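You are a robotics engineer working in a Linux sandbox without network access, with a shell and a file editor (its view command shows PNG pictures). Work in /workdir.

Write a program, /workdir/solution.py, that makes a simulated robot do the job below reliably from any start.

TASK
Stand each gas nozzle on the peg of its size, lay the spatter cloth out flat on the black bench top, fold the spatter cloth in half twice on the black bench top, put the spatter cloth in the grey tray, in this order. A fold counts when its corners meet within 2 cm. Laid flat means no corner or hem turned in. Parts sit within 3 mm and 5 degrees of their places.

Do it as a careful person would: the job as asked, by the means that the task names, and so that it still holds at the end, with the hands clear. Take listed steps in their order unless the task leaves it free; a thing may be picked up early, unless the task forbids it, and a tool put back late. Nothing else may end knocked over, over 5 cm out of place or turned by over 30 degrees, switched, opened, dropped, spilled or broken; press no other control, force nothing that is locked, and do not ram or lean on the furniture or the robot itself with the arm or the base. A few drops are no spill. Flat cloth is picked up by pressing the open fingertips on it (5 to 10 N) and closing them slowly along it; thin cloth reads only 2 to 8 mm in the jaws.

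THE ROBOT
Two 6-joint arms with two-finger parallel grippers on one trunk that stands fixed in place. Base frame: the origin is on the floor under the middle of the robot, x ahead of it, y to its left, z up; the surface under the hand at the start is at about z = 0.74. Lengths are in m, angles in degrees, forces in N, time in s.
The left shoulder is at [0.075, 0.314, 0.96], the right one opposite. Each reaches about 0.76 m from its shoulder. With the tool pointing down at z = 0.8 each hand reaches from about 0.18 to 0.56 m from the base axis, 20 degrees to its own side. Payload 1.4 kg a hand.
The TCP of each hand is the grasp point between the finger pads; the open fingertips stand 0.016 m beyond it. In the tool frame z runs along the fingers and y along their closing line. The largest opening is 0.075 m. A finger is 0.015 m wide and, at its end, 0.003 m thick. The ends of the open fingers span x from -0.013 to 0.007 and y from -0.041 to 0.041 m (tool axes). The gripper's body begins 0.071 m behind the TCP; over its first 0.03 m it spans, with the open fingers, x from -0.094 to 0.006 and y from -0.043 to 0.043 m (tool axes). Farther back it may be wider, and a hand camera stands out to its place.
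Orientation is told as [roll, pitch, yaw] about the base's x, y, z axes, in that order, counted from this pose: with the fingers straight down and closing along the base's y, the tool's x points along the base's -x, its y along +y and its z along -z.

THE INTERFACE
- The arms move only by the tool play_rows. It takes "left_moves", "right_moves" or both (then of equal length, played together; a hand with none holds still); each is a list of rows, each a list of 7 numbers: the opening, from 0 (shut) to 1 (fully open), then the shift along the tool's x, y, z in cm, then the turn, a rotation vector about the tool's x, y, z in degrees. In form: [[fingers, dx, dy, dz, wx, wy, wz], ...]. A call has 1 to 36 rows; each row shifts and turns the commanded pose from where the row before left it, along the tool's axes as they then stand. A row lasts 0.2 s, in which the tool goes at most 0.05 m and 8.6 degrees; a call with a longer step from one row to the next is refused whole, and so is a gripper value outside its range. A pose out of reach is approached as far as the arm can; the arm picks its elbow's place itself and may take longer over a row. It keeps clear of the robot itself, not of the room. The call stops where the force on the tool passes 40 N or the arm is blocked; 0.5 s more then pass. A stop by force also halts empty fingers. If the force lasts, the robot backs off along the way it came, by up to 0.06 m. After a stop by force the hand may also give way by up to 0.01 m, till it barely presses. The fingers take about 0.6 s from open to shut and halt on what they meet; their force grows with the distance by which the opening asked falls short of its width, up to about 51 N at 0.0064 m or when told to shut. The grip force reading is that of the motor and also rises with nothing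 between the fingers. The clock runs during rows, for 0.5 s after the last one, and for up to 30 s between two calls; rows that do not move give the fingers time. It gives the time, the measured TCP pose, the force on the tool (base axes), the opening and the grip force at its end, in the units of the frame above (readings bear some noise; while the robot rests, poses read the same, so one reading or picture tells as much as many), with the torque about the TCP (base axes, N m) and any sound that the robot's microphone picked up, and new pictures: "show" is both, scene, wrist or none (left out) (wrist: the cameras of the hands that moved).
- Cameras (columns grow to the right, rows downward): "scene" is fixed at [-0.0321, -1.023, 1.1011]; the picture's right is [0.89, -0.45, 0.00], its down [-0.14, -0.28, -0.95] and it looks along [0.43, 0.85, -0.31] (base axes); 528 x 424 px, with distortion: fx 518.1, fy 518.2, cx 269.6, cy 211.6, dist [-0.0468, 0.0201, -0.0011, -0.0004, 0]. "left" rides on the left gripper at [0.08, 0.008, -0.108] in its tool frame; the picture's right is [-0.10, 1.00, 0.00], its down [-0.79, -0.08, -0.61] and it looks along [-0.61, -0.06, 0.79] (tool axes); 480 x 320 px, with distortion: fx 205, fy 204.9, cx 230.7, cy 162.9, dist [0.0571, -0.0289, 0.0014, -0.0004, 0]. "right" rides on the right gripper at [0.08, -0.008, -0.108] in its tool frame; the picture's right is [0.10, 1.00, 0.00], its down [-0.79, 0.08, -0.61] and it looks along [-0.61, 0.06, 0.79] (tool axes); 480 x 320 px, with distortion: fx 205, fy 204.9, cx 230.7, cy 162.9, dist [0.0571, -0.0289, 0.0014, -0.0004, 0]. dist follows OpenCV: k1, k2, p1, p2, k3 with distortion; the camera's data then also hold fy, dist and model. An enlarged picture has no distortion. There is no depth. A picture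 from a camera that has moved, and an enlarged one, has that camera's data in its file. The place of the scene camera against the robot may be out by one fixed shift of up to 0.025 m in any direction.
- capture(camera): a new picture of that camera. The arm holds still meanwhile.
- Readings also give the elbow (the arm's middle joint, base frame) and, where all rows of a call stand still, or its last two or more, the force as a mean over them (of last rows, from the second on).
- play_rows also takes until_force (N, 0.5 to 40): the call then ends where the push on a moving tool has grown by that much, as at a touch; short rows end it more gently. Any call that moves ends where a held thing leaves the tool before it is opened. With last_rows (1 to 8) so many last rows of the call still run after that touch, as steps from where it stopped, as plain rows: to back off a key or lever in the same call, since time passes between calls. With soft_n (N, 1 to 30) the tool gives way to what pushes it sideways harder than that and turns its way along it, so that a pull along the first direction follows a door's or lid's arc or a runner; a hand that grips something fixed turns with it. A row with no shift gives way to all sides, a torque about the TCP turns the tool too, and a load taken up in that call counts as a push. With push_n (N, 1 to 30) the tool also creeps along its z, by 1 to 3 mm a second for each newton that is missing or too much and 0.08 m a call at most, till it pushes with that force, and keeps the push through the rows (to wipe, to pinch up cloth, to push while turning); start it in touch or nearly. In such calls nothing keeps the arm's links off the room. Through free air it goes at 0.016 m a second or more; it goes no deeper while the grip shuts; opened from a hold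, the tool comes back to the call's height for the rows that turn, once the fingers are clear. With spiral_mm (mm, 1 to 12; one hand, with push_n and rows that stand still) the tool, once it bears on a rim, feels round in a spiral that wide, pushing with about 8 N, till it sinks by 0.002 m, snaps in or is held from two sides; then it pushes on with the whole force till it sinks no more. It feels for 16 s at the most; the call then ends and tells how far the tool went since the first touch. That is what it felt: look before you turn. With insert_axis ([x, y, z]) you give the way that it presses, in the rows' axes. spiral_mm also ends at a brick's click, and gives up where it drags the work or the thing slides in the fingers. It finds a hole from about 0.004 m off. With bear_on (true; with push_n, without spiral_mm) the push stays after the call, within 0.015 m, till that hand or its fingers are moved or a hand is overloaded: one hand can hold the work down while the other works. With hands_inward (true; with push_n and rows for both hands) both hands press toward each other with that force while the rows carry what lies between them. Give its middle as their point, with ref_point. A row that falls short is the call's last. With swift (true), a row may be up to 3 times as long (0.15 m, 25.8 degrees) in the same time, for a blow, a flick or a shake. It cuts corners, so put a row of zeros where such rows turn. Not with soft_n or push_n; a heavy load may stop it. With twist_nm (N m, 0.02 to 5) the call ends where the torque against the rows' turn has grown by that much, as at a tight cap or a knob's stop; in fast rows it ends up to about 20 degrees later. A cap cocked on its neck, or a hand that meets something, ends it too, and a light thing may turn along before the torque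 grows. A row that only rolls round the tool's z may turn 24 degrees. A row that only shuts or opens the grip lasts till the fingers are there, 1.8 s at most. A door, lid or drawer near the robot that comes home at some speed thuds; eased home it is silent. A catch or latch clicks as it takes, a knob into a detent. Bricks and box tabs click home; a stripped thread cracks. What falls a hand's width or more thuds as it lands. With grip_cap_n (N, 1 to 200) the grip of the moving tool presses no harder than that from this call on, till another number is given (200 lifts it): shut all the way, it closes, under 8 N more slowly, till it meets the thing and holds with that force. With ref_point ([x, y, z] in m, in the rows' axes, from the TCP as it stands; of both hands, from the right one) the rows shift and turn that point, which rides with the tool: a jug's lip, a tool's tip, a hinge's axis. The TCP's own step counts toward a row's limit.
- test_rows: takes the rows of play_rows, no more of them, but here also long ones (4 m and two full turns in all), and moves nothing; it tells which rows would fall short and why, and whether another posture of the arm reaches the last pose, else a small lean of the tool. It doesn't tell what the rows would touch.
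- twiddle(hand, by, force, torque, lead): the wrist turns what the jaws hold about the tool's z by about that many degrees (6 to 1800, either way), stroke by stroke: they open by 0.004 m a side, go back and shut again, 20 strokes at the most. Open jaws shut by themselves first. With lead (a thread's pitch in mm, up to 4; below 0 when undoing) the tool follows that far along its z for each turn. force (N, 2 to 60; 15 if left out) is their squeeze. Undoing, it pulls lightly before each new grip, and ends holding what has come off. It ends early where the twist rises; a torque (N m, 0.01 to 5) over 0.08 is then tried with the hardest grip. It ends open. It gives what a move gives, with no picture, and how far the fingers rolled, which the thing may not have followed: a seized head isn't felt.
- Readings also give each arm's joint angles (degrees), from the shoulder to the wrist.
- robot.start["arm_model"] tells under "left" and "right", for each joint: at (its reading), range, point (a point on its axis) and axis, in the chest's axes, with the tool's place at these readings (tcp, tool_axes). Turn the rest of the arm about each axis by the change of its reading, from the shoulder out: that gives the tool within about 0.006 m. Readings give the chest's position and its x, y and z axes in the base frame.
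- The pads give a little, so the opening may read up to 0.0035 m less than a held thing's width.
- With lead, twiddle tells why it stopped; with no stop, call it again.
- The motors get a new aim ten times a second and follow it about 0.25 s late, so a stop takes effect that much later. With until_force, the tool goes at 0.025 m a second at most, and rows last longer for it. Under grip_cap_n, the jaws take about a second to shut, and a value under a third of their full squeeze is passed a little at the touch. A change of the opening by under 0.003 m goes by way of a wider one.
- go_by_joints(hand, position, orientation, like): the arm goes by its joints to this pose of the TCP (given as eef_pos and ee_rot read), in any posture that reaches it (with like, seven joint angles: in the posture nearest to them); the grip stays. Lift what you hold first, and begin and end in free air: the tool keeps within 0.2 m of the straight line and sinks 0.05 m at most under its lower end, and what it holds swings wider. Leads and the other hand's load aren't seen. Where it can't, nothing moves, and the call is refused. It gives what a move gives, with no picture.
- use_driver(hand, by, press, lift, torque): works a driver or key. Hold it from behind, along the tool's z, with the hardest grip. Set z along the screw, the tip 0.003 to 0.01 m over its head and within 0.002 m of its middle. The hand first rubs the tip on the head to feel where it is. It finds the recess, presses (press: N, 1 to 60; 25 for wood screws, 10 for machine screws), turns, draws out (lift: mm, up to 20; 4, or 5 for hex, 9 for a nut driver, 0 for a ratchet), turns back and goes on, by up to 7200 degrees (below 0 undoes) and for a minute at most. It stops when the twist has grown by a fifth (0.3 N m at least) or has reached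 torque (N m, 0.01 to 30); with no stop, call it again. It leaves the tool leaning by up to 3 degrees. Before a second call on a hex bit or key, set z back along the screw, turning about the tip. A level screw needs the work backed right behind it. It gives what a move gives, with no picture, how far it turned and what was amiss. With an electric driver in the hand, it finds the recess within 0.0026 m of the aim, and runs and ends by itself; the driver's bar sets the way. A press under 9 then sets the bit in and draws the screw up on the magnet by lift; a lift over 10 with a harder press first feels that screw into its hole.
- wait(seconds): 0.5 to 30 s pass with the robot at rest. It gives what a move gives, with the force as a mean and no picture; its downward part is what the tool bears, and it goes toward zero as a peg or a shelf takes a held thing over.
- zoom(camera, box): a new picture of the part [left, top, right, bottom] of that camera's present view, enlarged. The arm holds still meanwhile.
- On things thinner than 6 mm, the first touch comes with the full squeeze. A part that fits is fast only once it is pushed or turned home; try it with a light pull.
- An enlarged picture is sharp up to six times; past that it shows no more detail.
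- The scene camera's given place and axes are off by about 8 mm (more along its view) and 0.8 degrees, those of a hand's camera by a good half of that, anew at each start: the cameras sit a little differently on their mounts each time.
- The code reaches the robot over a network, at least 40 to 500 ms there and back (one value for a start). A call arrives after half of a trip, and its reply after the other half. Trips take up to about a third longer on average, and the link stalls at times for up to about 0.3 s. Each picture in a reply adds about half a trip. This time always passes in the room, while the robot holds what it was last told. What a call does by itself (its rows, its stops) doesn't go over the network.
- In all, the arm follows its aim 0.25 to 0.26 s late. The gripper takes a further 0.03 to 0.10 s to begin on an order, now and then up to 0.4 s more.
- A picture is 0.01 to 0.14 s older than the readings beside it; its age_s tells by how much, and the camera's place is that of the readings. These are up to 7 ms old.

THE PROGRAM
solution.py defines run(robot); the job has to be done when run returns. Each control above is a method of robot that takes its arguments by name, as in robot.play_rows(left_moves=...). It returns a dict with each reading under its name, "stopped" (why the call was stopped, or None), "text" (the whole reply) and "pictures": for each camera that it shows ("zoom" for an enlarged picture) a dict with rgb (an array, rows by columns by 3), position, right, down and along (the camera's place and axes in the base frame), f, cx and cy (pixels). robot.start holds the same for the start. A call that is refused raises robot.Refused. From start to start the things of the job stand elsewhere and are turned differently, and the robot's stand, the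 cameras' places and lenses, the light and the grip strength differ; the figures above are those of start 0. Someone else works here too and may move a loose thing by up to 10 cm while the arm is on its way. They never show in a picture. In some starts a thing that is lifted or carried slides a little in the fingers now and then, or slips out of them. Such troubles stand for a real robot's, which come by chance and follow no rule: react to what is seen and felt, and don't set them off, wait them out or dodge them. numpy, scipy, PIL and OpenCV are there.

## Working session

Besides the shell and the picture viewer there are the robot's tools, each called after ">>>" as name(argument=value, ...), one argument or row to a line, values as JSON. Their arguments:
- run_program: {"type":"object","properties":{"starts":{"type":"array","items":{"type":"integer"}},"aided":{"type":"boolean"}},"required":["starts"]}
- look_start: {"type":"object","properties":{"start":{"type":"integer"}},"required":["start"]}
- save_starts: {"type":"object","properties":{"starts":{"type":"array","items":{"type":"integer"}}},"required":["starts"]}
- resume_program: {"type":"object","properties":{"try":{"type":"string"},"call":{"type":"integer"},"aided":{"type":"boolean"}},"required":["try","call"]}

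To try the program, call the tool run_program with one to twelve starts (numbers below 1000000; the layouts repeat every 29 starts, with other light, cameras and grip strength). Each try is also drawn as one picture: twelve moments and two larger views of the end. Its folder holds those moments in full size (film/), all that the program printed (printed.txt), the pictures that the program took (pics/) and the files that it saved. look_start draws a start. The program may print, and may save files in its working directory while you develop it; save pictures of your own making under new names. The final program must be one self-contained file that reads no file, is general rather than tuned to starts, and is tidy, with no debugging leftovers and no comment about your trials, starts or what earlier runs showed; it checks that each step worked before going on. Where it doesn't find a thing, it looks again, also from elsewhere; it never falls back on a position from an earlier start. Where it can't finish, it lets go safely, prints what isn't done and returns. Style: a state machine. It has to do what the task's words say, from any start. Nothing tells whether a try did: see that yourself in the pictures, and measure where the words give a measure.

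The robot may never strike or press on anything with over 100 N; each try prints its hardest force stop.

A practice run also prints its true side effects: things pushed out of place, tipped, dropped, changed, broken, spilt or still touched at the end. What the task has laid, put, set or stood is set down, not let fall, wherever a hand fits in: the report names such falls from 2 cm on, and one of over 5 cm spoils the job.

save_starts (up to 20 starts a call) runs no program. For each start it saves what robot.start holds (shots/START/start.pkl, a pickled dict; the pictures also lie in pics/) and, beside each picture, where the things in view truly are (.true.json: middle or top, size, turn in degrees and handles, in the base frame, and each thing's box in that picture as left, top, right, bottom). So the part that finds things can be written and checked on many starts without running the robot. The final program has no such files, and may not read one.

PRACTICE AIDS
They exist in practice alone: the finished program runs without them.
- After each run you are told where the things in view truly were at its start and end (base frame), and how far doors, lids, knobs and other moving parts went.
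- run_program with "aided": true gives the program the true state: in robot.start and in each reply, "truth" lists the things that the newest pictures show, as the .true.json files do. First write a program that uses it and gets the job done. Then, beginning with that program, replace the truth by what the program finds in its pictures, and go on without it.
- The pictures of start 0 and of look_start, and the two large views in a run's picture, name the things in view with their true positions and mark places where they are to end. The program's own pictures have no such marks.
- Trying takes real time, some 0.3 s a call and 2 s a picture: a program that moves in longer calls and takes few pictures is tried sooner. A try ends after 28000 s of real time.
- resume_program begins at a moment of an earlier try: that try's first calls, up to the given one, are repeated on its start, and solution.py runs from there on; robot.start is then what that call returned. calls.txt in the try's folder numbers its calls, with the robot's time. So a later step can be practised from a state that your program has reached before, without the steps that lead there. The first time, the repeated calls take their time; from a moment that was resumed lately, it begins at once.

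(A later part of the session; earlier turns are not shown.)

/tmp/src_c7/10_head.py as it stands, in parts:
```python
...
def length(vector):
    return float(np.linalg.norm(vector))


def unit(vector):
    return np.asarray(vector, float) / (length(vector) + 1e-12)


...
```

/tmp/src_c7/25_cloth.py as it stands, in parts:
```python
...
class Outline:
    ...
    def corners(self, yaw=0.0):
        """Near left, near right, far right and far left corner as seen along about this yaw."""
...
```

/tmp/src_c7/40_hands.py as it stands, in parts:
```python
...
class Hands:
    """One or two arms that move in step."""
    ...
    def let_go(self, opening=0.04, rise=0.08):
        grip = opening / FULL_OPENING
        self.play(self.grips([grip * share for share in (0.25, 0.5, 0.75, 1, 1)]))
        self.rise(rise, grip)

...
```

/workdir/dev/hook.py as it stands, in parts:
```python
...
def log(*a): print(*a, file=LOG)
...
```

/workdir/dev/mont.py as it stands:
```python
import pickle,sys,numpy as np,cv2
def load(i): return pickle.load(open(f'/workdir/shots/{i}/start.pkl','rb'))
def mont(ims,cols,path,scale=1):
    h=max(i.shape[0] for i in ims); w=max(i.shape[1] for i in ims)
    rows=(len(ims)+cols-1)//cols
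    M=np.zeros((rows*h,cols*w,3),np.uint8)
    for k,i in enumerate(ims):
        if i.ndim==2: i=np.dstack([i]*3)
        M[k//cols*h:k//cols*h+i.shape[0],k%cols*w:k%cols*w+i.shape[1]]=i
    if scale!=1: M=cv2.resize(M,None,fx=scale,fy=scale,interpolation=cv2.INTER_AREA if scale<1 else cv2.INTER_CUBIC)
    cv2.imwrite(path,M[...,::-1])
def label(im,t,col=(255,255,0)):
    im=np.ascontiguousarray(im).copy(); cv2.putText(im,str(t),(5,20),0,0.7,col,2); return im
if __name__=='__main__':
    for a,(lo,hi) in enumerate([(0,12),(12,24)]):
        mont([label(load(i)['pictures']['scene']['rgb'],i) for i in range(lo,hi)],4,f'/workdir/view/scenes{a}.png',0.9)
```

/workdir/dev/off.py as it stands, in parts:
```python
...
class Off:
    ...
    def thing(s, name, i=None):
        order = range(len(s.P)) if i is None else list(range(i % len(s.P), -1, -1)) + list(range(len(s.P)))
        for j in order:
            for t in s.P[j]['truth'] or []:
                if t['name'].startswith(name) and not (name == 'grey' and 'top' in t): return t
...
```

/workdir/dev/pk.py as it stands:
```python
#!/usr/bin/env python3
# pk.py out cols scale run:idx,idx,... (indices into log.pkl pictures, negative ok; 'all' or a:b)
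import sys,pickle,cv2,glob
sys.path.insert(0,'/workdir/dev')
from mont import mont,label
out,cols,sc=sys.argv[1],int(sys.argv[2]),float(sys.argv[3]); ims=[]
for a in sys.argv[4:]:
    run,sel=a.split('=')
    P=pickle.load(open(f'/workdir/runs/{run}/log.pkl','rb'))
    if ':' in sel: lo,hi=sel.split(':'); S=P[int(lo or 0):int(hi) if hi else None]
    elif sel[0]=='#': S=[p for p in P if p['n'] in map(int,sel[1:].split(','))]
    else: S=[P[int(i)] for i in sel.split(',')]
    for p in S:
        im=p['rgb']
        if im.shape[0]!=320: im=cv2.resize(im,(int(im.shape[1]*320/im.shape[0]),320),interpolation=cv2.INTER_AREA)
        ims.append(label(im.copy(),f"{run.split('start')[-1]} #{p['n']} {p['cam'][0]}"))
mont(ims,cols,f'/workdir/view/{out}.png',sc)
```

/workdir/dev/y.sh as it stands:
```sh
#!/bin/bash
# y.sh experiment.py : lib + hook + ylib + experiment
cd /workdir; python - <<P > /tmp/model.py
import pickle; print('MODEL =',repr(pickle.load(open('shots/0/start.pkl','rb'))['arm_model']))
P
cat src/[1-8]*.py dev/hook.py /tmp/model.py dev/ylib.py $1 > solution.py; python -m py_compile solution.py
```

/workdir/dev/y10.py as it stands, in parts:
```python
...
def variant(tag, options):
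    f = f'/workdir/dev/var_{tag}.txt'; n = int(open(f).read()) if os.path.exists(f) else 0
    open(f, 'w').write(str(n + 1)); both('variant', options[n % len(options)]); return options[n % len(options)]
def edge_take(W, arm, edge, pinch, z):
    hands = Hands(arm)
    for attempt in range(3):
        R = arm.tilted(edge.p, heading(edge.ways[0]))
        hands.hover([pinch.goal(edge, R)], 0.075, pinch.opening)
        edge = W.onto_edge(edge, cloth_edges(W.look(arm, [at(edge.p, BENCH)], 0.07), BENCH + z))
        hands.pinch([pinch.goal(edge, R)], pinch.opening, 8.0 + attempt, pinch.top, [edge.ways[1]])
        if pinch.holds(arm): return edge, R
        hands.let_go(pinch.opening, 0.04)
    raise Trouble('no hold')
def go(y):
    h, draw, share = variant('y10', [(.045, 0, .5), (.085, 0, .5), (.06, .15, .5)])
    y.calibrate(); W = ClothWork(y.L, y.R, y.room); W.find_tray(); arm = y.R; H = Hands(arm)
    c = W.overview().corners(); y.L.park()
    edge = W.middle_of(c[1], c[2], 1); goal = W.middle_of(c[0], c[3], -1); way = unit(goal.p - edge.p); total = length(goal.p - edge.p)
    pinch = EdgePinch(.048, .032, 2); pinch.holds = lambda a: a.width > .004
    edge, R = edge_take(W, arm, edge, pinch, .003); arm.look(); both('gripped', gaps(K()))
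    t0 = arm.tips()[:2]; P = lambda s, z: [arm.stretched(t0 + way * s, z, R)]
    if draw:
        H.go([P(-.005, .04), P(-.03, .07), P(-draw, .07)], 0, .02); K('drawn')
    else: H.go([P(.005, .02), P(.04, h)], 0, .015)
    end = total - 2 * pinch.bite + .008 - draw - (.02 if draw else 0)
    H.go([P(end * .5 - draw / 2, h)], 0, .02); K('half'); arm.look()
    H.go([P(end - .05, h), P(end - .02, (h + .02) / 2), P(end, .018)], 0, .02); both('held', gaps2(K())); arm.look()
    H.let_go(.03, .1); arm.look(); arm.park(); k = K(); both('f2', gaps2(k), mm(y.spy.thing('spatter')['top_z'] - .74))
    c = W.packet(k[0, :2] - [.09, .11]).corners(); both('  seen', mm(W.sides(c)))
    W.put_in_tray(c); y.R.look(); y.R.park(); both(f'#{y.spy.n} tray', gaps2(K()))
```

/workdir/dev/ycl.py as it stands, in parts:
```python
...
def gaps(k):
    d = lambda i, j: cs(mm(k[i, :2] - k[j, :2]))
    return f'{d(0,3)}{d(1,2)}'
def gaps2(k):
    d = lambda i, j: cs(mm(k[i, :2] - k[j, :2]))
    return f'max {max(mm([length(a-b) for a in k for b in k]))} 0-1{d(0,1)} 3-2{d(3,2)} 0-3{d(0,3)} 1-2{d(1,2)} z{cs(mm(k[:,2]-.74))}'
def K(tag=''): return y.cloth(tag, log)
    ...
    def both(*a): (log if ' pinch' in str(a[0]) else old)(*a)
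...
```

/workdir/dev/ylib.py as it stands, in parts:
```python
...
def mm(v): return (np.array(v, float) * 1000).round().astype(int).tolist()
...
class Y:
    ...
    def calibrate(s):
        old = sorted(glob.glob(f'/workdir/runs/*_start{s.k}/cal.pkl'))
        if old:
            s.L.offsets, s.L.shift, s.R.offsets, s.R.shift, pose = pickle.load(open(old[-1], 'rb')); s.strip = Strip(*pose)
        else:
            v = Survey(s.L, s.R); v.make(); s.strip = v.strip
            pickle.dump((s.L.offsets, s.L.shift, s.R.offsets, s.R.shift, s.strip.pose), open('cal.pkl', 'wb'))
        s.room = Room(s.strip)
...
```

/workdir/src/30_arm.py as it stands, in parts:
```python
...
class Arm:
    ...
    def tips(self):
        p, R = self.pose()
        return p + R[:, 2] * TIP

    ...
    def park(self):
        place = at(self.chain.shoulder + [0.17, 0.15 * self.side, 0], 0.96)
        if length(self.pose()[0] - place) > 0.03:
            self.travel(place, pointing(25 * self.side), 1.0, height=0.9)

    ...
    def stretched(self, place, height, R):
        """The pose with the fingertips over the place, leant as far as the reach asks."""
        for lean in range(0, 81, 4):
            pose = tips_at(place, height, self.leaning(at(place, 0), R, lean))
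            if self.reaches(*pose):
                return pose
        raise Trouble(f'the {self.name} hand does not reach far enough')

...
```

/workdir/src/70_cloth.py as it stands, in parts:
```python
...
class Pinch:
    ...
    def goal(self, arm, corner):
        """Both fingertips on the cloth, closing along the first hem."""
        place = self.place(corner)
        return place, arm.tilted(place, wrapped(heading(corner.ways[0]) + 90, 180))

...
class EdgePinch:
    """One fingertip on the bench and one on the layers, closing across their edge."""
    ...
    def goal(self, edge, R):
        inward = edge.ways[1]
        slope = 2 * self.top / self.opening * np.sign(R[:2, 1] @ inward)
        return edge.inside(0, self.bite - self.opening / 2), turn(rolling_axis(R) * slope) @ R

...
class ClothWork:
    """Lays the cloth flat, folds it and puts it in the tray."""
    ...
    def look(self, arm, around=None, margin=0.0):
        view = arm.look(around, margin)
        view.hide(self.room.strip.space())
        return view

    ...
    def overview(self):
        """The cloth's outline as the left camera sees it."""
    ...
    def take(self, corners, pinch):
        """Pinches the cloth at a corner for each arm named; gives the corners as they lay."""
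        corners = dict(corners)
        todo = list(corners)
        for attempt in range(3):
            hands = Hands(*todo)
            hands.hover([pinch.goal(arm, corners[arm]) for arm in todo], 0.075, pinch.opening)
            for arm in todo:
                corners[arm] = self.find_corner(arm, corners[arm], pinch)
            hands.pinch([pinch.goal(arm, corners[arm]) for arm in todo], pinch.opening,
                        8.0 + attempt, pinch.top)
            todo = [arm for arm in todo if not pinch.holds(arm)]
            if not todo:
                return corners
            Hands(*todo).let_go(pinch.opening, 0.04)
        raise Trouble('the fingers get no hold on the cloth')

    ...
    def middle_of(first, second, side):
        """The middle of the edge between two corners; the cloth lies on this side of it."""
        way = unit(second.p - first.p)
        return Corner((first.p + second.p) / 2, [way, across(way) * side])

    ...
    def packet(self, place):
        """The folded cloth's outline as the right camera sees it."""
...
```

>>> resume_program(
  try="044_start24",
  call=90,
  aided=true,
)

```text
start 24: the program ran to its end; ended at 301 s after 77 calls; force stops 0; side effects: none; picture: runs/049_start24/film.png
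truly, at the start (base frame, m): ten millimetre gas nozzle middle [0.445, 0.476, 0.756], turned -54.0 degrees; thirteen millimetre gas nozzle middle [0.465, 0.385, 0.758], turned 42.0 degrees; sixteen millimetre gas nozzle middle [0.304, 0.328, 0.759], turned -142.0 degrees; nineteen millimetre gas nozzle middle [0.616, 0.382, 0.761], turned 107.0 degrees; twenty-two millimetre gas nozzle middle [0.546, 0.419, 0.762], turned 110.0 degrees; twenty-five millimetre gas nozzle middle [0.381, 0.366, 0.763], turned -153.0 degrees; spatter cloth middle [0.501, -0.042, 0.745], its own corners [[0.464, -0.07, 0.744], [0.352, -0.252, 0.741], [0.384, -0.123, 0.742], [0.686, 0.163, 0.765]], 52% lying open; black bench top top [0.6, -0.03, 0.74], turned -90.0 degrees; grey tray top [0.484, -0.429, 0.744], turned -70.0 degrees; grey tray middle [0.484, -0.429, 0.757], turned -70.0 degrees; wide bush middle [0.445, 0.79, 0.757], turned -90.0 degrees
truly, at the end (base frame, m): ten millimetre gas nozzle middle [0.445, 0.476, 0.756], turned -54.0 degrees; thirteen millimetre gas nozzle middle [0.465, 0.385, 0.758], turned 42.0 degrees; sixteen millimetre gas nozzle middle [0.304, 0.328, 0.759], turned -142.0 degrees; nineteen millimetre gas nozzle middle [0.616, 0.382, 0.761], turned 107.0 degrees; twenty-two millimetre gas nozzle middle [0.546, 0.419, 0.762], turned 110.0 degrees; twenty-five millimetre gas nozzle middle [0.381, 0.366, 0.763], turned -153.0 degrees; spatter cloth middle [0.384, 0.101, 0.747], its own corners [[0.45, 0.222, 0.741], [0.507, -0.004, 0.741], [0.446, 0.204, 0.775], [0.46, 0.223, 0.743]], 31% lying open; black bench top top [0.6, -0.03, 0.74], turned -90.0 degrees; grey tray top [0.484, -0.429, 0.744], turned -70.0 degrees; grey tray middle [0.484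, -0.429, 0.757], turned -70.0 degrees; wide bush middle [0.445, 0.79, 0.757], turned -90.0 degrees
variant (0.045, 0, 0.5)
#19 pinch [('r', 6.1)]
gripped [-13,12][-2,11]
held max 279 0-1[-53,274] 3-2[0,48] 0-3[-13,7] 1-2[40,-219] z[1,1,47,1]
f2 max 279 0-1[-54,274] 3-2[3,27] 0-3[-13,7] 1-2[44,-240] z[1,1,4,1] 36
  seen [320, 204, 314, 164]
#51 pinch [('r', 2.0)]
#63 pinch [('r', 3.6)]
#75 pinch [('r', 3.1)]
#77 TROUBLE the fingers get no hold on the folded cloth
real 340
```

```bash
cd /workdir; python - <<'E'
import pickle
P=pickle.load(open('runs/049_start24/log.pkl','rb'))
print(' '.join(f"{p['n']}{p['cam'][0]}" for p in P))
E
python dev/pk.py a 4 0.8 049_start24=6:14; grep -A1 "half\|held" runs/049_start24/log.txt | cut -c1-150
```

```text
1l 2r 4r 7l 8l 11r 20r 21s 24s 25r 27s 28r 31r 34s 36r 37r 39r 55r 67r
#24 half sides [438, 229, 212, 18] c0 [452, 214, 1] 0.45 65
   corners [[452, 214, 741], [446, -224, 745], [465, -2, 800], [465, 202, 741]]
--
held max 279 0-1[-53,274] 3-2[0,48] 0-3[-13,7] 1-2[40,-219] z[1,1,47,1]
#28 t=208.2 capture {'camera': 'right'}
```

View /workdir/view/a.png

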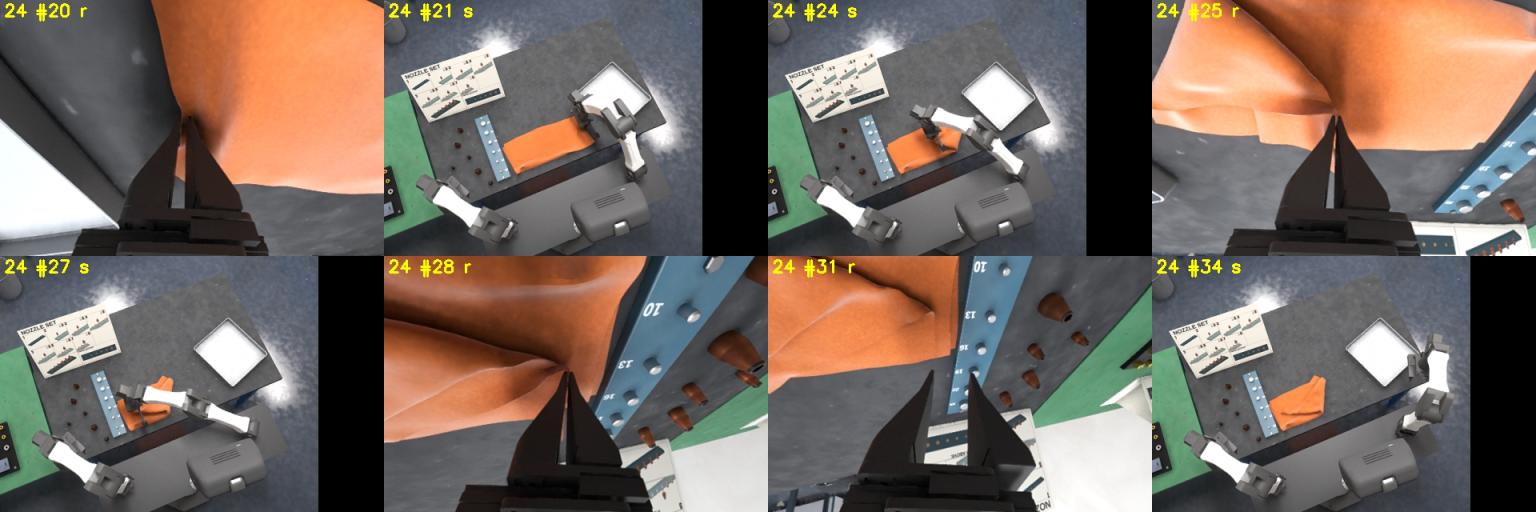

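```bash
cd /workdir; python - <<'E'
s=open('dev/y10.py').read()
s=s[:s.index('def go(y)')].replace(", pinch.top, [edge.ways[1]])",", pinch.top)")+'''def go(y):
    h, apex, share = variant('y10b', [(.055, 0, .5), (.055, .13, .5)])
    y.calibrate(); W = ClothWork(y.L, y.R, y.room); arm = y.L; H = Hands(arm)
    c = W.overview().corners()
    edge = W.middle_of(c[0], c[3], -1); goal = W.middle_of(c[1], c[2], 1); way = unit(goal.p - edge.p); total = length(goal.p - edge.p)
    pinch = EdgePinch(.04, .032, 2); pinch.holds = lambda a: a.width > .003
    edge, R = edge_take(W, arm, edge, pinch, .003); arm.look(); both('gripped', gaps(K()))
    t0 = arm.tips()[:2]; P = lambda s, z: [arm.stretched(t0 + way * s, z, R)]
    H.go([P(.005, .02), P(.04, h)], 0, .015); arm.look(); K('up')
    end = total - 2 * pinch.bite + .012 + .008
    if apex: H.go([P(.1, .85 * apex), P(end * .5, apex)], 0, .02)
    else: H.go([P(end * .5, h)], 0, .02)
    both(mm(K('half'))); arm.look()
    H.go([P(end * .72, apex * .8)] * (apex > 0) + [P(end - .05, h), P(end - .02, (h + .02) / 2), P(end, .018)], 0, .02); both('held', gaps2(K())); arm.look()
    H.let_go(.03, .1); arm.look(); arm.park(); k = K(); both('f2', gaps2(k), mm(y.spy.thing('spatter')['top_z'] - .74))
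    W.packet(k[1, :2] - [.09, -.11])
'''
open('dev/y10.py','w').write(s)
E
dev/y.sh dev/y10.py
```

```text
(no output)
```

>>> resume_program(
  try="044_start24",
  call=90,
  aided=true,
)

```text
start 24: the program ran to its end; ended at 220 s after 35 calls; force stops 0; side effects: none; picture: runs/050_start24/film.png
truly, at the start (base frame, m): ten millimetre gas nozzle middle [0.445, 0.476, 0.756], turned -54.0 degrees; thirteen millimetre gas nozzle middle [0.465, 0.385, 0.758], turned 42.0 degrees; sixteen millimetre gas nozzle middle [0.304, 0.328, 0.759], turned -142.0 degrees; nineteen millimetre gas nozzle middle [0.616, 0.382, 0.761], turned 107.0 degrees; twenty-two millimetre gas nozzle middle [0.546, 0.419, 0.762], turned 110.0 degrees; twenty-five millimetre gas nozzle middle [0.381, 0.366, 0.763], turned -153.0 degrees; spatter cloth middle [0.501, -0.042, 0.745], its own corners [[0.464, -0.07, 0.744], [0.352, -0.252, 0.741], [0.384, -0.123, 0.742], [0.686, 0.163, 0.765]], 52% lying open; black bench top top [0.6, -0.03, 0.74], turned -90.0 degrees; grey tray top [0.484, -0.429, 0.744], turned -70.0 degrees; grey tray middle [0.484, -0.429, 0.757], turned -70.0 degrees; wide bush middle [0.445, 0.79, 0.757], turned -90.0 degrees
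truly, at the end (base frame, m): ten millimetre gas nozzle middle [0.445, 0.476, 0.756], turned -54.0 degrees; thirteen millimetre gas nozzle middle [0.465, 0.385, 0.758], turned 42.0 degrees; sixteen millimetre gas nozzle middle [0.304, 0.328, 0.759], turned -142.0 degrees; nineteen millimetre gas nozzle middle [0.616, 0.382, 0.761], turned 107.0 degrees; twenty-two millimetre gas nozzle middle [0.546, 0.419, 0.762], turned 110.0 degrees; twenty-five millimetre gas nozzle middle [0.381, 0.366, 0.763], turned -153.0 degrees; spatter cloth middle [0.394, -0.105, 0.746], its own corners [[0.513, -0.006, 0.741], [0.456, -0.238, 0.741], [0.462, -0.246, 0.743], [0.409, -0.141, 0.745]], 32% lying open; black bench top top [0.6, -0.03, 0.74], turned -90.0 degrees; grey tray top [0.484, -0.429, 0.744], turned -70.0 degrees; grey tray middle [0.484, -0.429, 0.757], turned -70.0 degrees
variant (0.055, 0, 0.5)
#15 pinch [('l', 5.4)]
gripped [-13,0][-7,7]
[[469, 192, 751], [461, -206, 741], [467, -214, 743], [405, 42, 781]]
held max 245 0-1[57,232] 3-2[-53,108] 0-3[104,132] 1-2[-6,8] z[1,1,3,7]
f2 max 245 0-1[57,232] 3-2[-53,105] 0-3[104,135] 1-2[-6,8] z[1,1,3,5] 38
real 125
```

>>> resume_program(
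  try="044_start24",
  call=90,
  aided=true,
)

```text
start 24: the program ran to its end; ended at 257 s after 52 calls; force stops 0; side effects: none; picture: runs/051_start24/film.png
truly, at the start (base frame, m): ten millimetre gas nozzle middle [0.445, 0.476, 0.756], turned -54.0 degrees; thirteen millimetre gas nozzle middle [0.465, 0.385, 0.758], turned 42.0 degrees; sixteen millimetre gas nozzle middle [0.304, 0.328, 0.759], turned -142.0 degrees; nineteen millimetre gas nozzle middle [0.616, 0.382, 0.761], turned 107.0 degrees; twenty-two millimetre gas nozzle middle [0.546, 0.419, 0.762], turned 110.0 degrees; twenty-five millimetre gas nozzle middle [0.381, 0.366, 0.763], turned -153.0 degrees; spatter cloth middle [0.501, -0.042, 0.745], its own corners [[0.464, -0.07, 0.744], [0.352, -0.252, 0.741], [0.384, -0.123, 0.742], [0.686, 0.163, 0.765]], 52% lying open; black bench top top [0.6, -0.03, 0.74], turned -90.0 degrees; grey tray top [0.484, -0.429, 0.744], turned -70.0 degrees; grey tray middle [0.484, -0.429, 0.757], turned -70.0 degrees; wide bush middle [0.445, 0.79, 0.757], turned -90.0 degrees
truly, at the end (base frame, m): ten millimetre gas nozzle middle [0.445, 0.476, 0.756], turned -54.0 degrees; thirteen millimetre gas nozzle middle [0.465, 0.385, 0.758], turned 42.0 degrees; nineteen millimetre gas nozzle middle [0.616, 0.382, 0.761], turned 107.0 degrees; twenty-two millimetre gas nozzle middle [0.546, 0.419, 0.762], turned 110.0 degrees; twenty-five millimetre gas nozzle middle [0.381, 0.366, 0.763], turned -153.0 degrees; spatter cloth middle [0.377, 0.001, 0.743], its own corners [[0.442, 0.223, 0.741], [0.461, -0.206, 0.741], [0.467, -0.213, 0.743], [0.452, 0.223, 0.742]], 51% lying open; black bench top top [0.6, -0.03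, 0.74], turned -90.0 degrees; grey tray top [0.484, -0.429, 0.744], turned -70.0 degrees; grey tray middle [0.484, -0.429, 0.757], turned -70.0 degrees; nozzle leaflet middle [0.811, 0.309, 0.873], turned -92.0 degrees
variant (0.055, 0.13, 0.5)
#16 pinch [('l', 2.0)]
#33 pinch [('l', 1.9)]
#50 pinch [('l', 0.0)]
#52 TROUBLE no hold
real 153
```

```bash
cd /workdir; python dev/pk.py a 4 0.8 050_start24=-12,-10,-9,-6,-4,-3,-2,-1 051_start24=-6,-4,-3,-1
```

```text
(no output)
```

View /workdir/view/a.png

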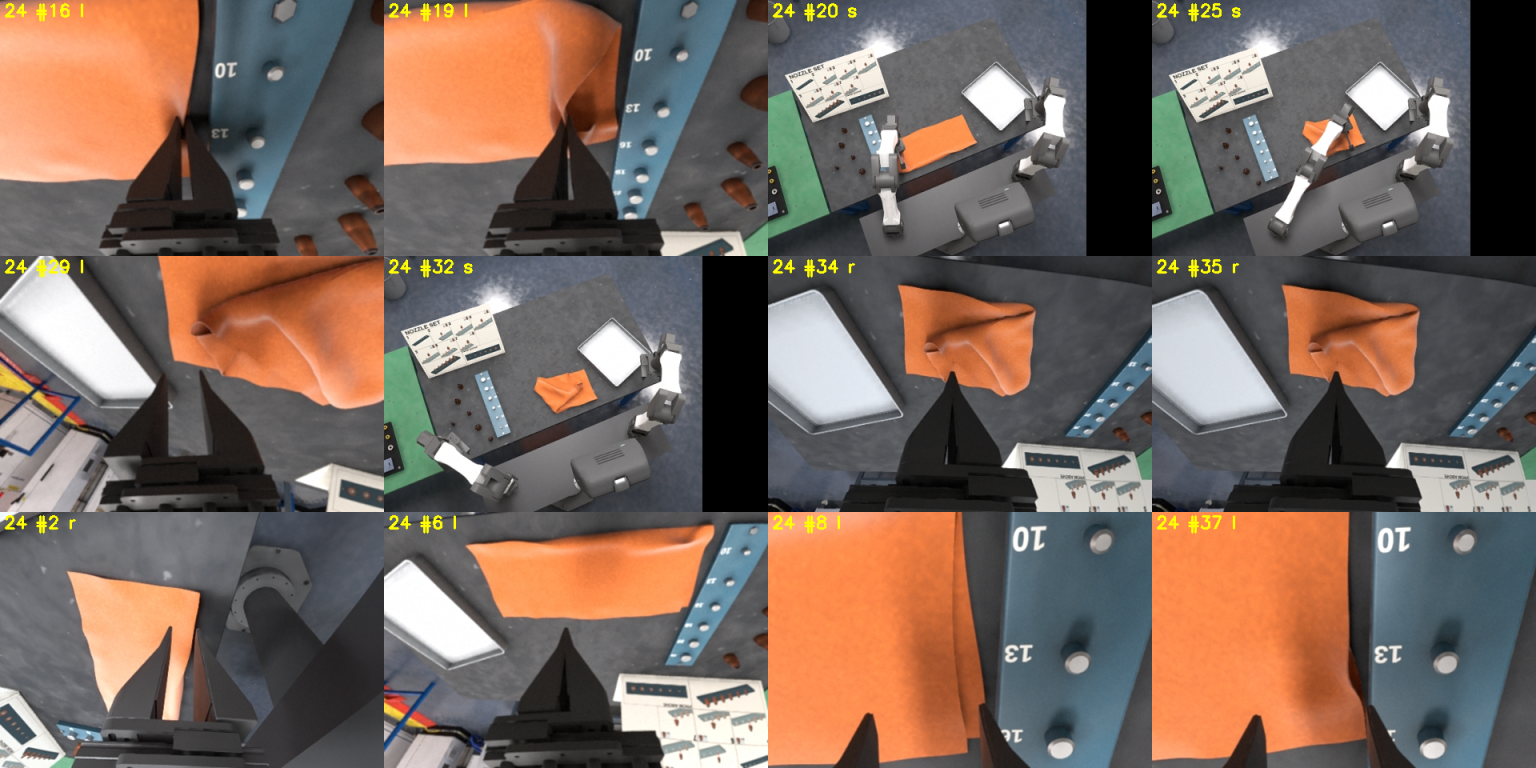

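```bash
cd /workdir; wc -l src/*; cat src/10_head.py src/30_arm.py
```

```text
  107 src/10_head.py
  384 src/20_vision.py
  218 src/25_cloth.py
  343 src/30_arm.py
  142 src/40_hands.py
   73 src/50_survey.py
  198 src/60_nozzles.py
  377 src/70_cloth.py
 1842 total
"""Stand the gas nozzles on their pegs, lay the spatter cloth flat, fold it twice
and put it in the grey tray.

Everything is found with the hand cameras. The bolted peg strip serves as the
target that tells how far each hand really lies from its readings. The job is a
state machine (class Job); each state checks its result and names the next one.
"""
import copy

import cv2
import numpy as np
from scipy.ndimage import map_coordinates
from scipy.spatial.transform import Rotation

BENCH = 0.74
STAND = (0.165, 0.85)  # the front edge of the robot's own table: x, z
UP = np.array([0.0, 0.0, 1.0])
FULL_OPENING = 0.075
TIP = 0.016  # how far the fingertips stand beyond the TCP

PLATE = np.array([0.351, 0.0727, 0.011])  # length, width, thickness of the peg strip
PEG_HEIGHT = 0.015
SIZES = (10, 13, 16, 19, 22, 25)
PEG_X = {size: (i - 2.5) * 0.053 - 0.0028 for i, size in enumerate(SIZES)}

LONG, SHORT = 0.44, 0.35  # the sides of the cloth
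TRAY_SIDE, TRAY_HEIGHT = 0.28, 0.035


class Trouble(Exception):
    """A step did not work; the state machine decides what to try next."""


# ---------------------------------------------------------------- geometry

def turn(vector):
    return cv2.Rodrigues(np.asarray(vector, float))[0]


def turn_vector(matrix):
    return Rotation.from_matrix(matrix).as_rotvec()


def from_angles(roll, pitch, yaw):
    matrix = Rotation.from_euler('xyz', [roll, pitch, yaw], degrees=True).as_matrix()
    return matrix @ np.diag([-1.0, 1.0, -1.0])


def pointing(yaw, tilt=0.0):
    """Tool axes with a level closing line and the fingers tilted forward."""
    return from_angles(0.0, -tilt, yaw)


def length(vector):
    return float(np.linalg.norm(vector))


def unit(vector):
    return np.asarray(vector, float) / (length(vector) + 1e-12)


def at(point, z):
    return np.array([point[0], point[1], z], float)


def heading(vector):
    return float(np.degrees(np.arctan2(vector[1], vector[0])))


def direction(degrees):
    return np.array([np.cos(np.radians(degrees)), np.sin(np.radians(degrees))])


def across(vector):
    return np.array([-vector[1], vector[0]])


def wrapped(degrees, period=360.0):
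    return (degrees + period / 2) % period - period / 2


def ring(radius, z, x=0.0, count=32):
    angles = np.linspace(0, 2 * np.pi, count, endpoint=False)
    return np.c_[x + radius * np.cos(angles), radius * np.sin(angles), np.full(count, z)]


def rectangle(middle, yaw, along, wide):
    """Its corners, anticlockwise from the left one at the back end."""
    ahead, left = direction(yaw) * along / 2, across(direction(yaw)) * wide / 2
    return np.asarray(middle[:2]) + np.array([left - ahead, -left - ahead, ahead - left, ahead + left])


def round_trip(corners, count=30):
    """Points all along the sides of a polygon."""
    return np.linspace(corners, np.roll(corners, -1, axis=0), count, endpoint=False).reshape(-1, 2)


def mirrored(point, origin, way):
    offset = point - origin
    return origin + 2 * (offset @ way) * way - offset


def lever(offset):
    """Maps a small shift and turn about a point to one about a point at this offset."""
    matrix = np.eye(6)
    matrix[:3, 3:] = np.cross(np.eye(3), offset).T
    return matrix


# ---------------------------------------------------------------- arms

class Chain:
    """The kinematics of one arm."""

    def __init__(self, model, chest):
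        self.moving = [k for k, axis in enumerate(model['axis']) if length(axis) > 0.5]
        self.rest = np.radians(model['at'])[self.moving]
        self.low, self.high = np.radians(model['range'])[self.moving].T
        self.points = np.array(model['point'])[self.moving] + chest
        self.axes = np.array([unit(model['axis'][k]) for k in self.moving])
        self.tcp = np.array(model['tcp']) + chest
        self.tool = Rotation.from_matrix(np.array(model['tool_axes']).T).as_matrix()
        self.shoulder = self.points[0]

    def forward(self, joints):
        R, t, axes, points = np.eye(3), np.zeros(3), [], []
        for axis, point, angle in zip(self.axes, self.points, joints - self.rest):
            axes.append(R @ axis)
            points.append(R @ point + t)
            step = turn(axis * angle)
            R, t = R @ step, t + R @ (point - step @ point)
        p = R @ self.tcp + t
        return p, R @ self.tool, np.vstack([np.cross(axes, p - np.array(points)).T, np.array(axes).T])

    def solve(self, p, R):
        """Joint angles for this pose and whether they reach it."""
        azimuth = heading(p - self.shoulder)
        swing = np.radians([azimuth, azimuth - heading(np.cross(R[:, 1], UP))])
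        joints = np.radians([0.0, 30.0, 90.0, 50.0, 90.0, 0.0])
        joints[0] = swing[0] * self.axes[0, 2]
        joints[5] = swing[1] * self.axes[0, 2]
        previous = np.inf
        for count in range(25):
            now, axes, jacobian = self.forward(joints)
            error = np.r_[p - now, 0.2 * cv2.Rodrigues(R @ axes.T)[0].ravel()]
            if length(error) < 5e-4 or (count > 5 and length(error) > 0.97 * previous):
                break
            previous = length(error)
            jacobian[3:] *= 0.2
            step = np.linalg.solve(jacobian.T @ jacobian + 2e-5 * np.eye(6), jacobian.T @ error)
            joints = np.clip(joints + step * min(1.0, 0.5 / np.abs(step).max()), self.low, self.high)
        return joints, length(error) < 5e-4


def tips_at(place, height, R):
    """The TCP pose that puts the fingertips this high over a place on the bench."""
    return at(place, BENCH + height) - R[:, 2] * TIP, R


def clear_of_stand(eye, place):
    """Whether the robot's stand leaves the view of this place on the bench free."""
    share = (STAND[1] - BENCH) / max(eye[2] - BENCH, 0.01)
    return place[0] + (eye[0] - place[0]) * share > STAND[0]


def rolling_axis(R):
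    """The level axis about which a turn raises one fingertip against the other."""
    return unit(np.cross(R[:, 1], UP))


def row_count(shift, swing, step):
    return int(max(1, np.ceil(length(shift) / step), np.ceil(np.degrees(length(swing)) / 7.5)))


class Arm:
    """One arm with its camera. Poses are the true ones, as far as they are known."""

    SIGMA = np.r_[[0.02] * 6, [0.004] * 3, [0.025] * 3, [0.001] * 3, [0.012] * 3]
    STIFFNESS = np.array([80.0, 80.0, 80.0, 10.0, 10.0, 10.0])  # of the joints, N m per radian

    def __init__(self, link, name):
        start = link.robot.start
        self.link, self.name = link, name
        self.side = 1 if name == 'left' else -1
        self.chain = Chain(link.model[name], np.array(start['chest position']))
        self.grip = min(1.0, self.width / FULL_OPENING)
        self.offsets = np.zeros(len(self.SIGMA))  # of the joints, in base axes, in tool axes
        self.shift = np.zeros(3)  # of the fingers against the camera
        self.roll = 0.0  # at which both fingertips last bore alike
        p, R = self.reading()
        self.lens = View(link.picture(name))
        self.mount_p, self.mount_R = R.T @ (self.lens.p - p), R.T @ self.lens.R

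    def value(self, key):
        return self.link.reading[f'{self.name}_{key}']

    @property
    def width(self):
        return self.value('gripper_width')

    def reading(self):
        return np.array(self.value('eef_pos')), from_angles(*self.value('ee_rot'))

    def joints(self):
        return np.radians(self.value('joint angles'))[self.chain.moving]

    def error_basis(self, joints):
        _, R, jacobian = self.chain.forward(joints)
        return np.hstack([jacobian, np.eye(6), np.kron(np.eye(2), R)])

    def pose(self):
        p, R = self.reading()
        error = self.error_basis(self.joints()) @ self.offsets
        return p + error[:3], turn(error[3:]) @ R

    def as_read(self, p, R):
        error = self.error_basis(self.chain.solve(p, R)[0]) @ self.offsets
        return p - error[:3], turn(-error[3:]) @ R

    def reaches(self, p, R):
        """Whether the pose lies in reach with some room to every limit."""
        chain = self.chain
        joints, solved = chain.solve(np.asarray(p, float), R)
        if solved:
            joints, solved = chain.solve(*self.as_read(p, R))
        room = np.minimum(joints - chain.low, chain.high - joints).min()
        return solved and room > np.radians(4) and joints[2] > np.radians(36)

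    def tips(self):
        p, R = self.pose()
        return p + R[:, 2] * TIP

    def camera(self):
        p, R = self.pose()
        return p + R @ (self.mount_p - self.shift)

    def yielding(self, force):
        """The change of the command that makes the tool press down where it stands."""
        jacobian = self.chain.forward(self.joints())[2]
        return -force * (jacobian / self.STIFFNESS) @ jacobian[2]

    def tip_moment(self):
        """The torque that tells which fingertip bears more."""
        R = self.pose()[1]
        moment = np.array(self.value('moment')) - np.cross(R[:, 2] * TIP, self.value('ft_force'))
        return float(moment @ rolling_axis(R))

    def rows(self, path, step=0.04, counts=None):
        """Rows through the poses (p, R, grip) of a path; counts fixes the rows of each leg."""
        rows, (p, R) = [], self.reading()
        for leg, (goal_p, goal_R, grip) in enumerate(path):
            goal_p, goal_R = self.as_read(np.asarray(goal_p, float), goal_R)
            swing = turn_vector(R.T @ goal_R)
            number = counts[leg] if counts else row_count(goal_p - p, swing, step)
            for k in range(number):
                shift = (R @ turn(swing * k / number)).T @ (goal_p - p) * 100 / number
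                rows.append([grip, *shift, *np.degrees(swing / number)])
            p, R = goal_p, goal_R
        return rows

    def play(self, rows, **options):
        return self.link.play({self: rows}, **options)

    def move(self, p, R=None, grip=None, step=0.04, within=0.012, tries=3):
        """Goes straight to a pose, and on until it is there; tells whether it got there."""
        R = self.pose()[1] if R is None else R
        grip = self.grip if grip is None else grip
        for _ in range(tries):
            self.play(self.rows([(p, R, grip)], step))
            now_p, now_R = self.pose()
            if length(now_p - p) < within and length(turn_vector(now_R.T @ R)) < 0.02 + 3 * within:
                return True
        return False

    def travel(self, p, R, grip=None, height=0.87):
        """Goes to a pose in free air, by way of a safe height."""
        grip = self.grip if grip is None else grip
        now_p, now_R = self.pose()
        path = []
        if now_p[2] < height - 0.015:
            path.append((at(now_p, height), now_R, self.grip))
        if now_p[0] < 0.27 and abs(now_p[1]) < 0.3 and length((p - now_p)[:2]) > 0.1:
            path.append(([0.29, now_p[1], max(height, now_p[2])], now_R, self.grip))
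        start_yaw, end_yaw = (heading(np.cross(axes[:, 1], UP)) for axes in (now_R, R))
        if abs(start_yaw - end_yaw) > 120:
            middle = at((now_p + p) / 2, max(height, (now_p[2] + p[2]) / 2))
            path.append((middle, pointing((start_yaw + end_yaw) / 2, 10), grip))
        if p[2] < height - 0.015:
            path.append((at(p, height), R, grip))
        self.play(self.rows(path + [(p, R, grip)], 0.045))
        return length(self.pose()[0] - p) < 0.012 or self.move(p, R, grip, tries=2)

    def set_grip(self, opening, **options):
        return self.play([[opening / FULL_OPENING, 0, 0, 0, 0, 0, 0]], **options)

    def park(self):
        place = at(self.chain.shoulder + [0.17, 0.15 * self.side, 0], 0.96)
        if length(self.pose()[0] - place) > 0.03:
            self.travel(place, pointing(25 * self.side), 1.0, height=0.9)

    def leaning(self, p, R, lean):
        """The axes R leant away from the shoulder, which lengthens the reach."""
        outward = unit(at(p - self.chain.shoulder, 0))
        return turn(np.cross(outward, UP) * np.radians(lean)) @ R

    def viewpoint(self, target, distance, yaw, lowest=0.86):
        """A pose in reach from which the camera sees the target above the fingers."""
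        sight = self.mount_p + self.mount_R @ unit([0.0, -0.42, 1.0]) * distance
        options = [(lean, off) for lean in (0, 8, 16, 24, 32, 40, 48, -10)
                   for off in (0, 15, -15, 30, -30, 50, -50)]
        for lean, off in sorted(options, key=lambda o: abs(o[0]) + 0.6 * abs(o[1])):
            R = self.leaning(target, pointing(yaw + off), lean)
            p = target - R @ sight
            p = at(p, max(p[2], lowest))
            if self.reaches(p, R):
                return p, R
        return None

    def look_at(self, target, distance, yaw):
        pose = self.viewpoint(target, distance, yaw)
        if pose is None:
            return None
        self.travel(*pose, grip=1.0)
        return self.look()

    def tilt_for(self, place, height, yaw, least=0):
        """The least forward tilt with which the fingertips reach this high over the place."""
        for tilt in range(least, 81, 5):
            if self.reaches(*tips_at(place, height, pointing(yaw, tilt))):
                return tilt
        raise Trouble(f'the {self.name} hand does not reach the cloth')

    def tilted(self, place, yaw, least=0):
        """The least tilted axes with a level closing line for work at a place on the bench."""
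        return pointing(yaw, max(self.tilt_for(place, height, yaw, least) for height in (0.0, 0.08)))

    def stretched(self, place, height, R):
        """The pose with the fingertips over the place, leant as far as the reach asks."""
        for lean in range(0, 81, 4):
            pose = tips_at(place, height, self.leaning(at(place, 0), R, lean))
            if self.reaches(*pose):
                return pose
        raise Trouble(f'the {self.name} hand does not reach far enough')

    def look_from(self, p, yaw, grip=1.0):
        self.travel(*self.stretched(p, p[2] - BENCH - TIP, pointing(yaw)), grip=grip)
        return self.look()

    def look(self, around=None, margin=0.0):
        """A picture, enlarged to the given points if there are any."""
        box = None
        if around is not None:
            lens = copy.copy(self.lens)
            lens.p, lens.R = self.camera(), self.pose()[1] @ self.mount_R
            pixels = np.clip(lens.pixels(around), 0, lens.size)
            pad = 2 * margin * lens.f / max(0.08, lens.local(around)[:, 2].mean())
            size = lens.size * np.clip(((np.ptp(pixels, axis=0) + pad) / lens.size).max(), 0.2, 0.9)
            corner = np.clip((pixels.min(0) + pixels.max(0) - size) / 2, 0, lens.size - size)
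            box = [int(value) for value in (*corner, *(corner + size))]
        view = View(self.link.picture(self.name, box))
        view.read_R = view.R @ self.mount_R.T
        view.read_p = view.p - view.read_R @ self.mount_p
        view.arm, view.basis, view.opening = self, self.error_basis(self.joints()), self.width
        return self.placed(view)

    def placed(self, view):
        """The view with its camera where it is now believed to have been."""
        error = view.basis @ self.offsets
        view.tool_p, view.tool_R = view.read_p + error[:3], turn(error[3:]) @ view.read_R
        view.p = view.tool_p + view.tool_R @ (self.mount_p - self.shift)
        view.R = view.tool_R @ self.mount_R
        view.hidden = np.zeros_like(view.hidden)
        for body in gripper_bodies(view.opening):
            view.hide(body @ view.tool_R.T + view.tool_p)
        return view

    def find_fingers(self, views):
        """Measures how the camera sits on its mount from views with the fingers open."""
        light = np.mean([view.light for view in views], axis=0)
        shift, share = finger_shift(views[0], light, self.mount_R.T, -self.mount_R.T @ self.mount_p,
                                    views[0].opening)
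        if share > 0.6:
            self.shift = shift
        return share > 0.6


class Link:
    """The calls to the robot and its latest readings."""

    def __init__(self, robot):
        self.robot, self.reading = robot, robot.start
        self.model = robot.start['arm_model']

    def picture(self, camera, box=None):
        if box is None:
            return self.robot.capture(camera=camera)['pictures'][camera]
        return self.robot.zoom(camera=camera, box=box)['pictures']['zoom']

    def play(self, moves, **options):
        """Plays the rows of one or both arms; tells why they were stopped, if they were."""
        for first in range(0, len(next(iter(moves.values()))), 36):
            part = {arm: [[float(value) for value in row] for row in rows[first:first + 36]]
                    for arm, rows in moves.items()}
            self.reading = self.robot.play_rows(
                **{f'{arm.name}_moves': rows for arm, rows in part.items()}, **options)
            for arm, rows in part.items():
                arm.grip = rows[-1][0]
            if self.reading['stopped']:
                return self.reading['stopped']
        return None

    def wait(self, seconds):
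        self.reading = self.robot.wait(seconds=seconds)


class Calibration:
    """Estimates the strip's place and both arms' offsets from all views of the strip."""

    LOOSENESS = np.diag(np.r_[[0.0012] * 3, [0.004] * 3] ** 2)

    def __init__(self, arms, strip):
        self.arms, self.first, self.strip = arms, strip, strip
        self.equations = []

    def add(self, view, fit):
        self.add_all([(view, fit)])

    def add_all(self, sightings):
        """Takes in fits of the strip to views that their arms have just placed."""
        self.equations += [self.equation(view, fit) for view, fit in sightings]
        sigma = np.r_[Arm.SIGMA, Arm.SIGMA, 0.05, 0.05, 0.2]
        matrix = np.diag(sigma ** -2) + sum(a.T @ w @ a for a, w, _ in self.equations)
        state = np.linalg.solve(matrix, sum(a.T @ w @ b for a, w, b in self.equations))
        for arm, offsets in zip(self.arms, state[:-3].reshape(2, -1)):
            arm.offsets = offsets
        self.strip = Strip(*(self.first.pose + state[-3:]))

    def equation(self, view, fit):
        arm, count = view.arm, len(Arm.SIGMA)
        to_tool = lever(view.tool_p - view.p)
        from_tool = np.linalg.inv(to_tool)
        information = from_tool.T @ fit.information @ from_tool
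        information = np.linalg.solve(np.eye(6) + information @ self.LOOSENESS, information)
        sliding = lever(view.tool_p - self.strip.p)[:, [0, 1, 5]]
        row = np.zeros((6, 2 * count + 3))
        row[:, count * self.arms.index(arm):][:, :count] = view.basis
        row[:, -3:] = -sliding
        seen = (to_tool @ fit.x + view.basis @ arm.offsets
                - sliding @ (self.strip.pose - self.first.pose))
        return row, information, seen
```

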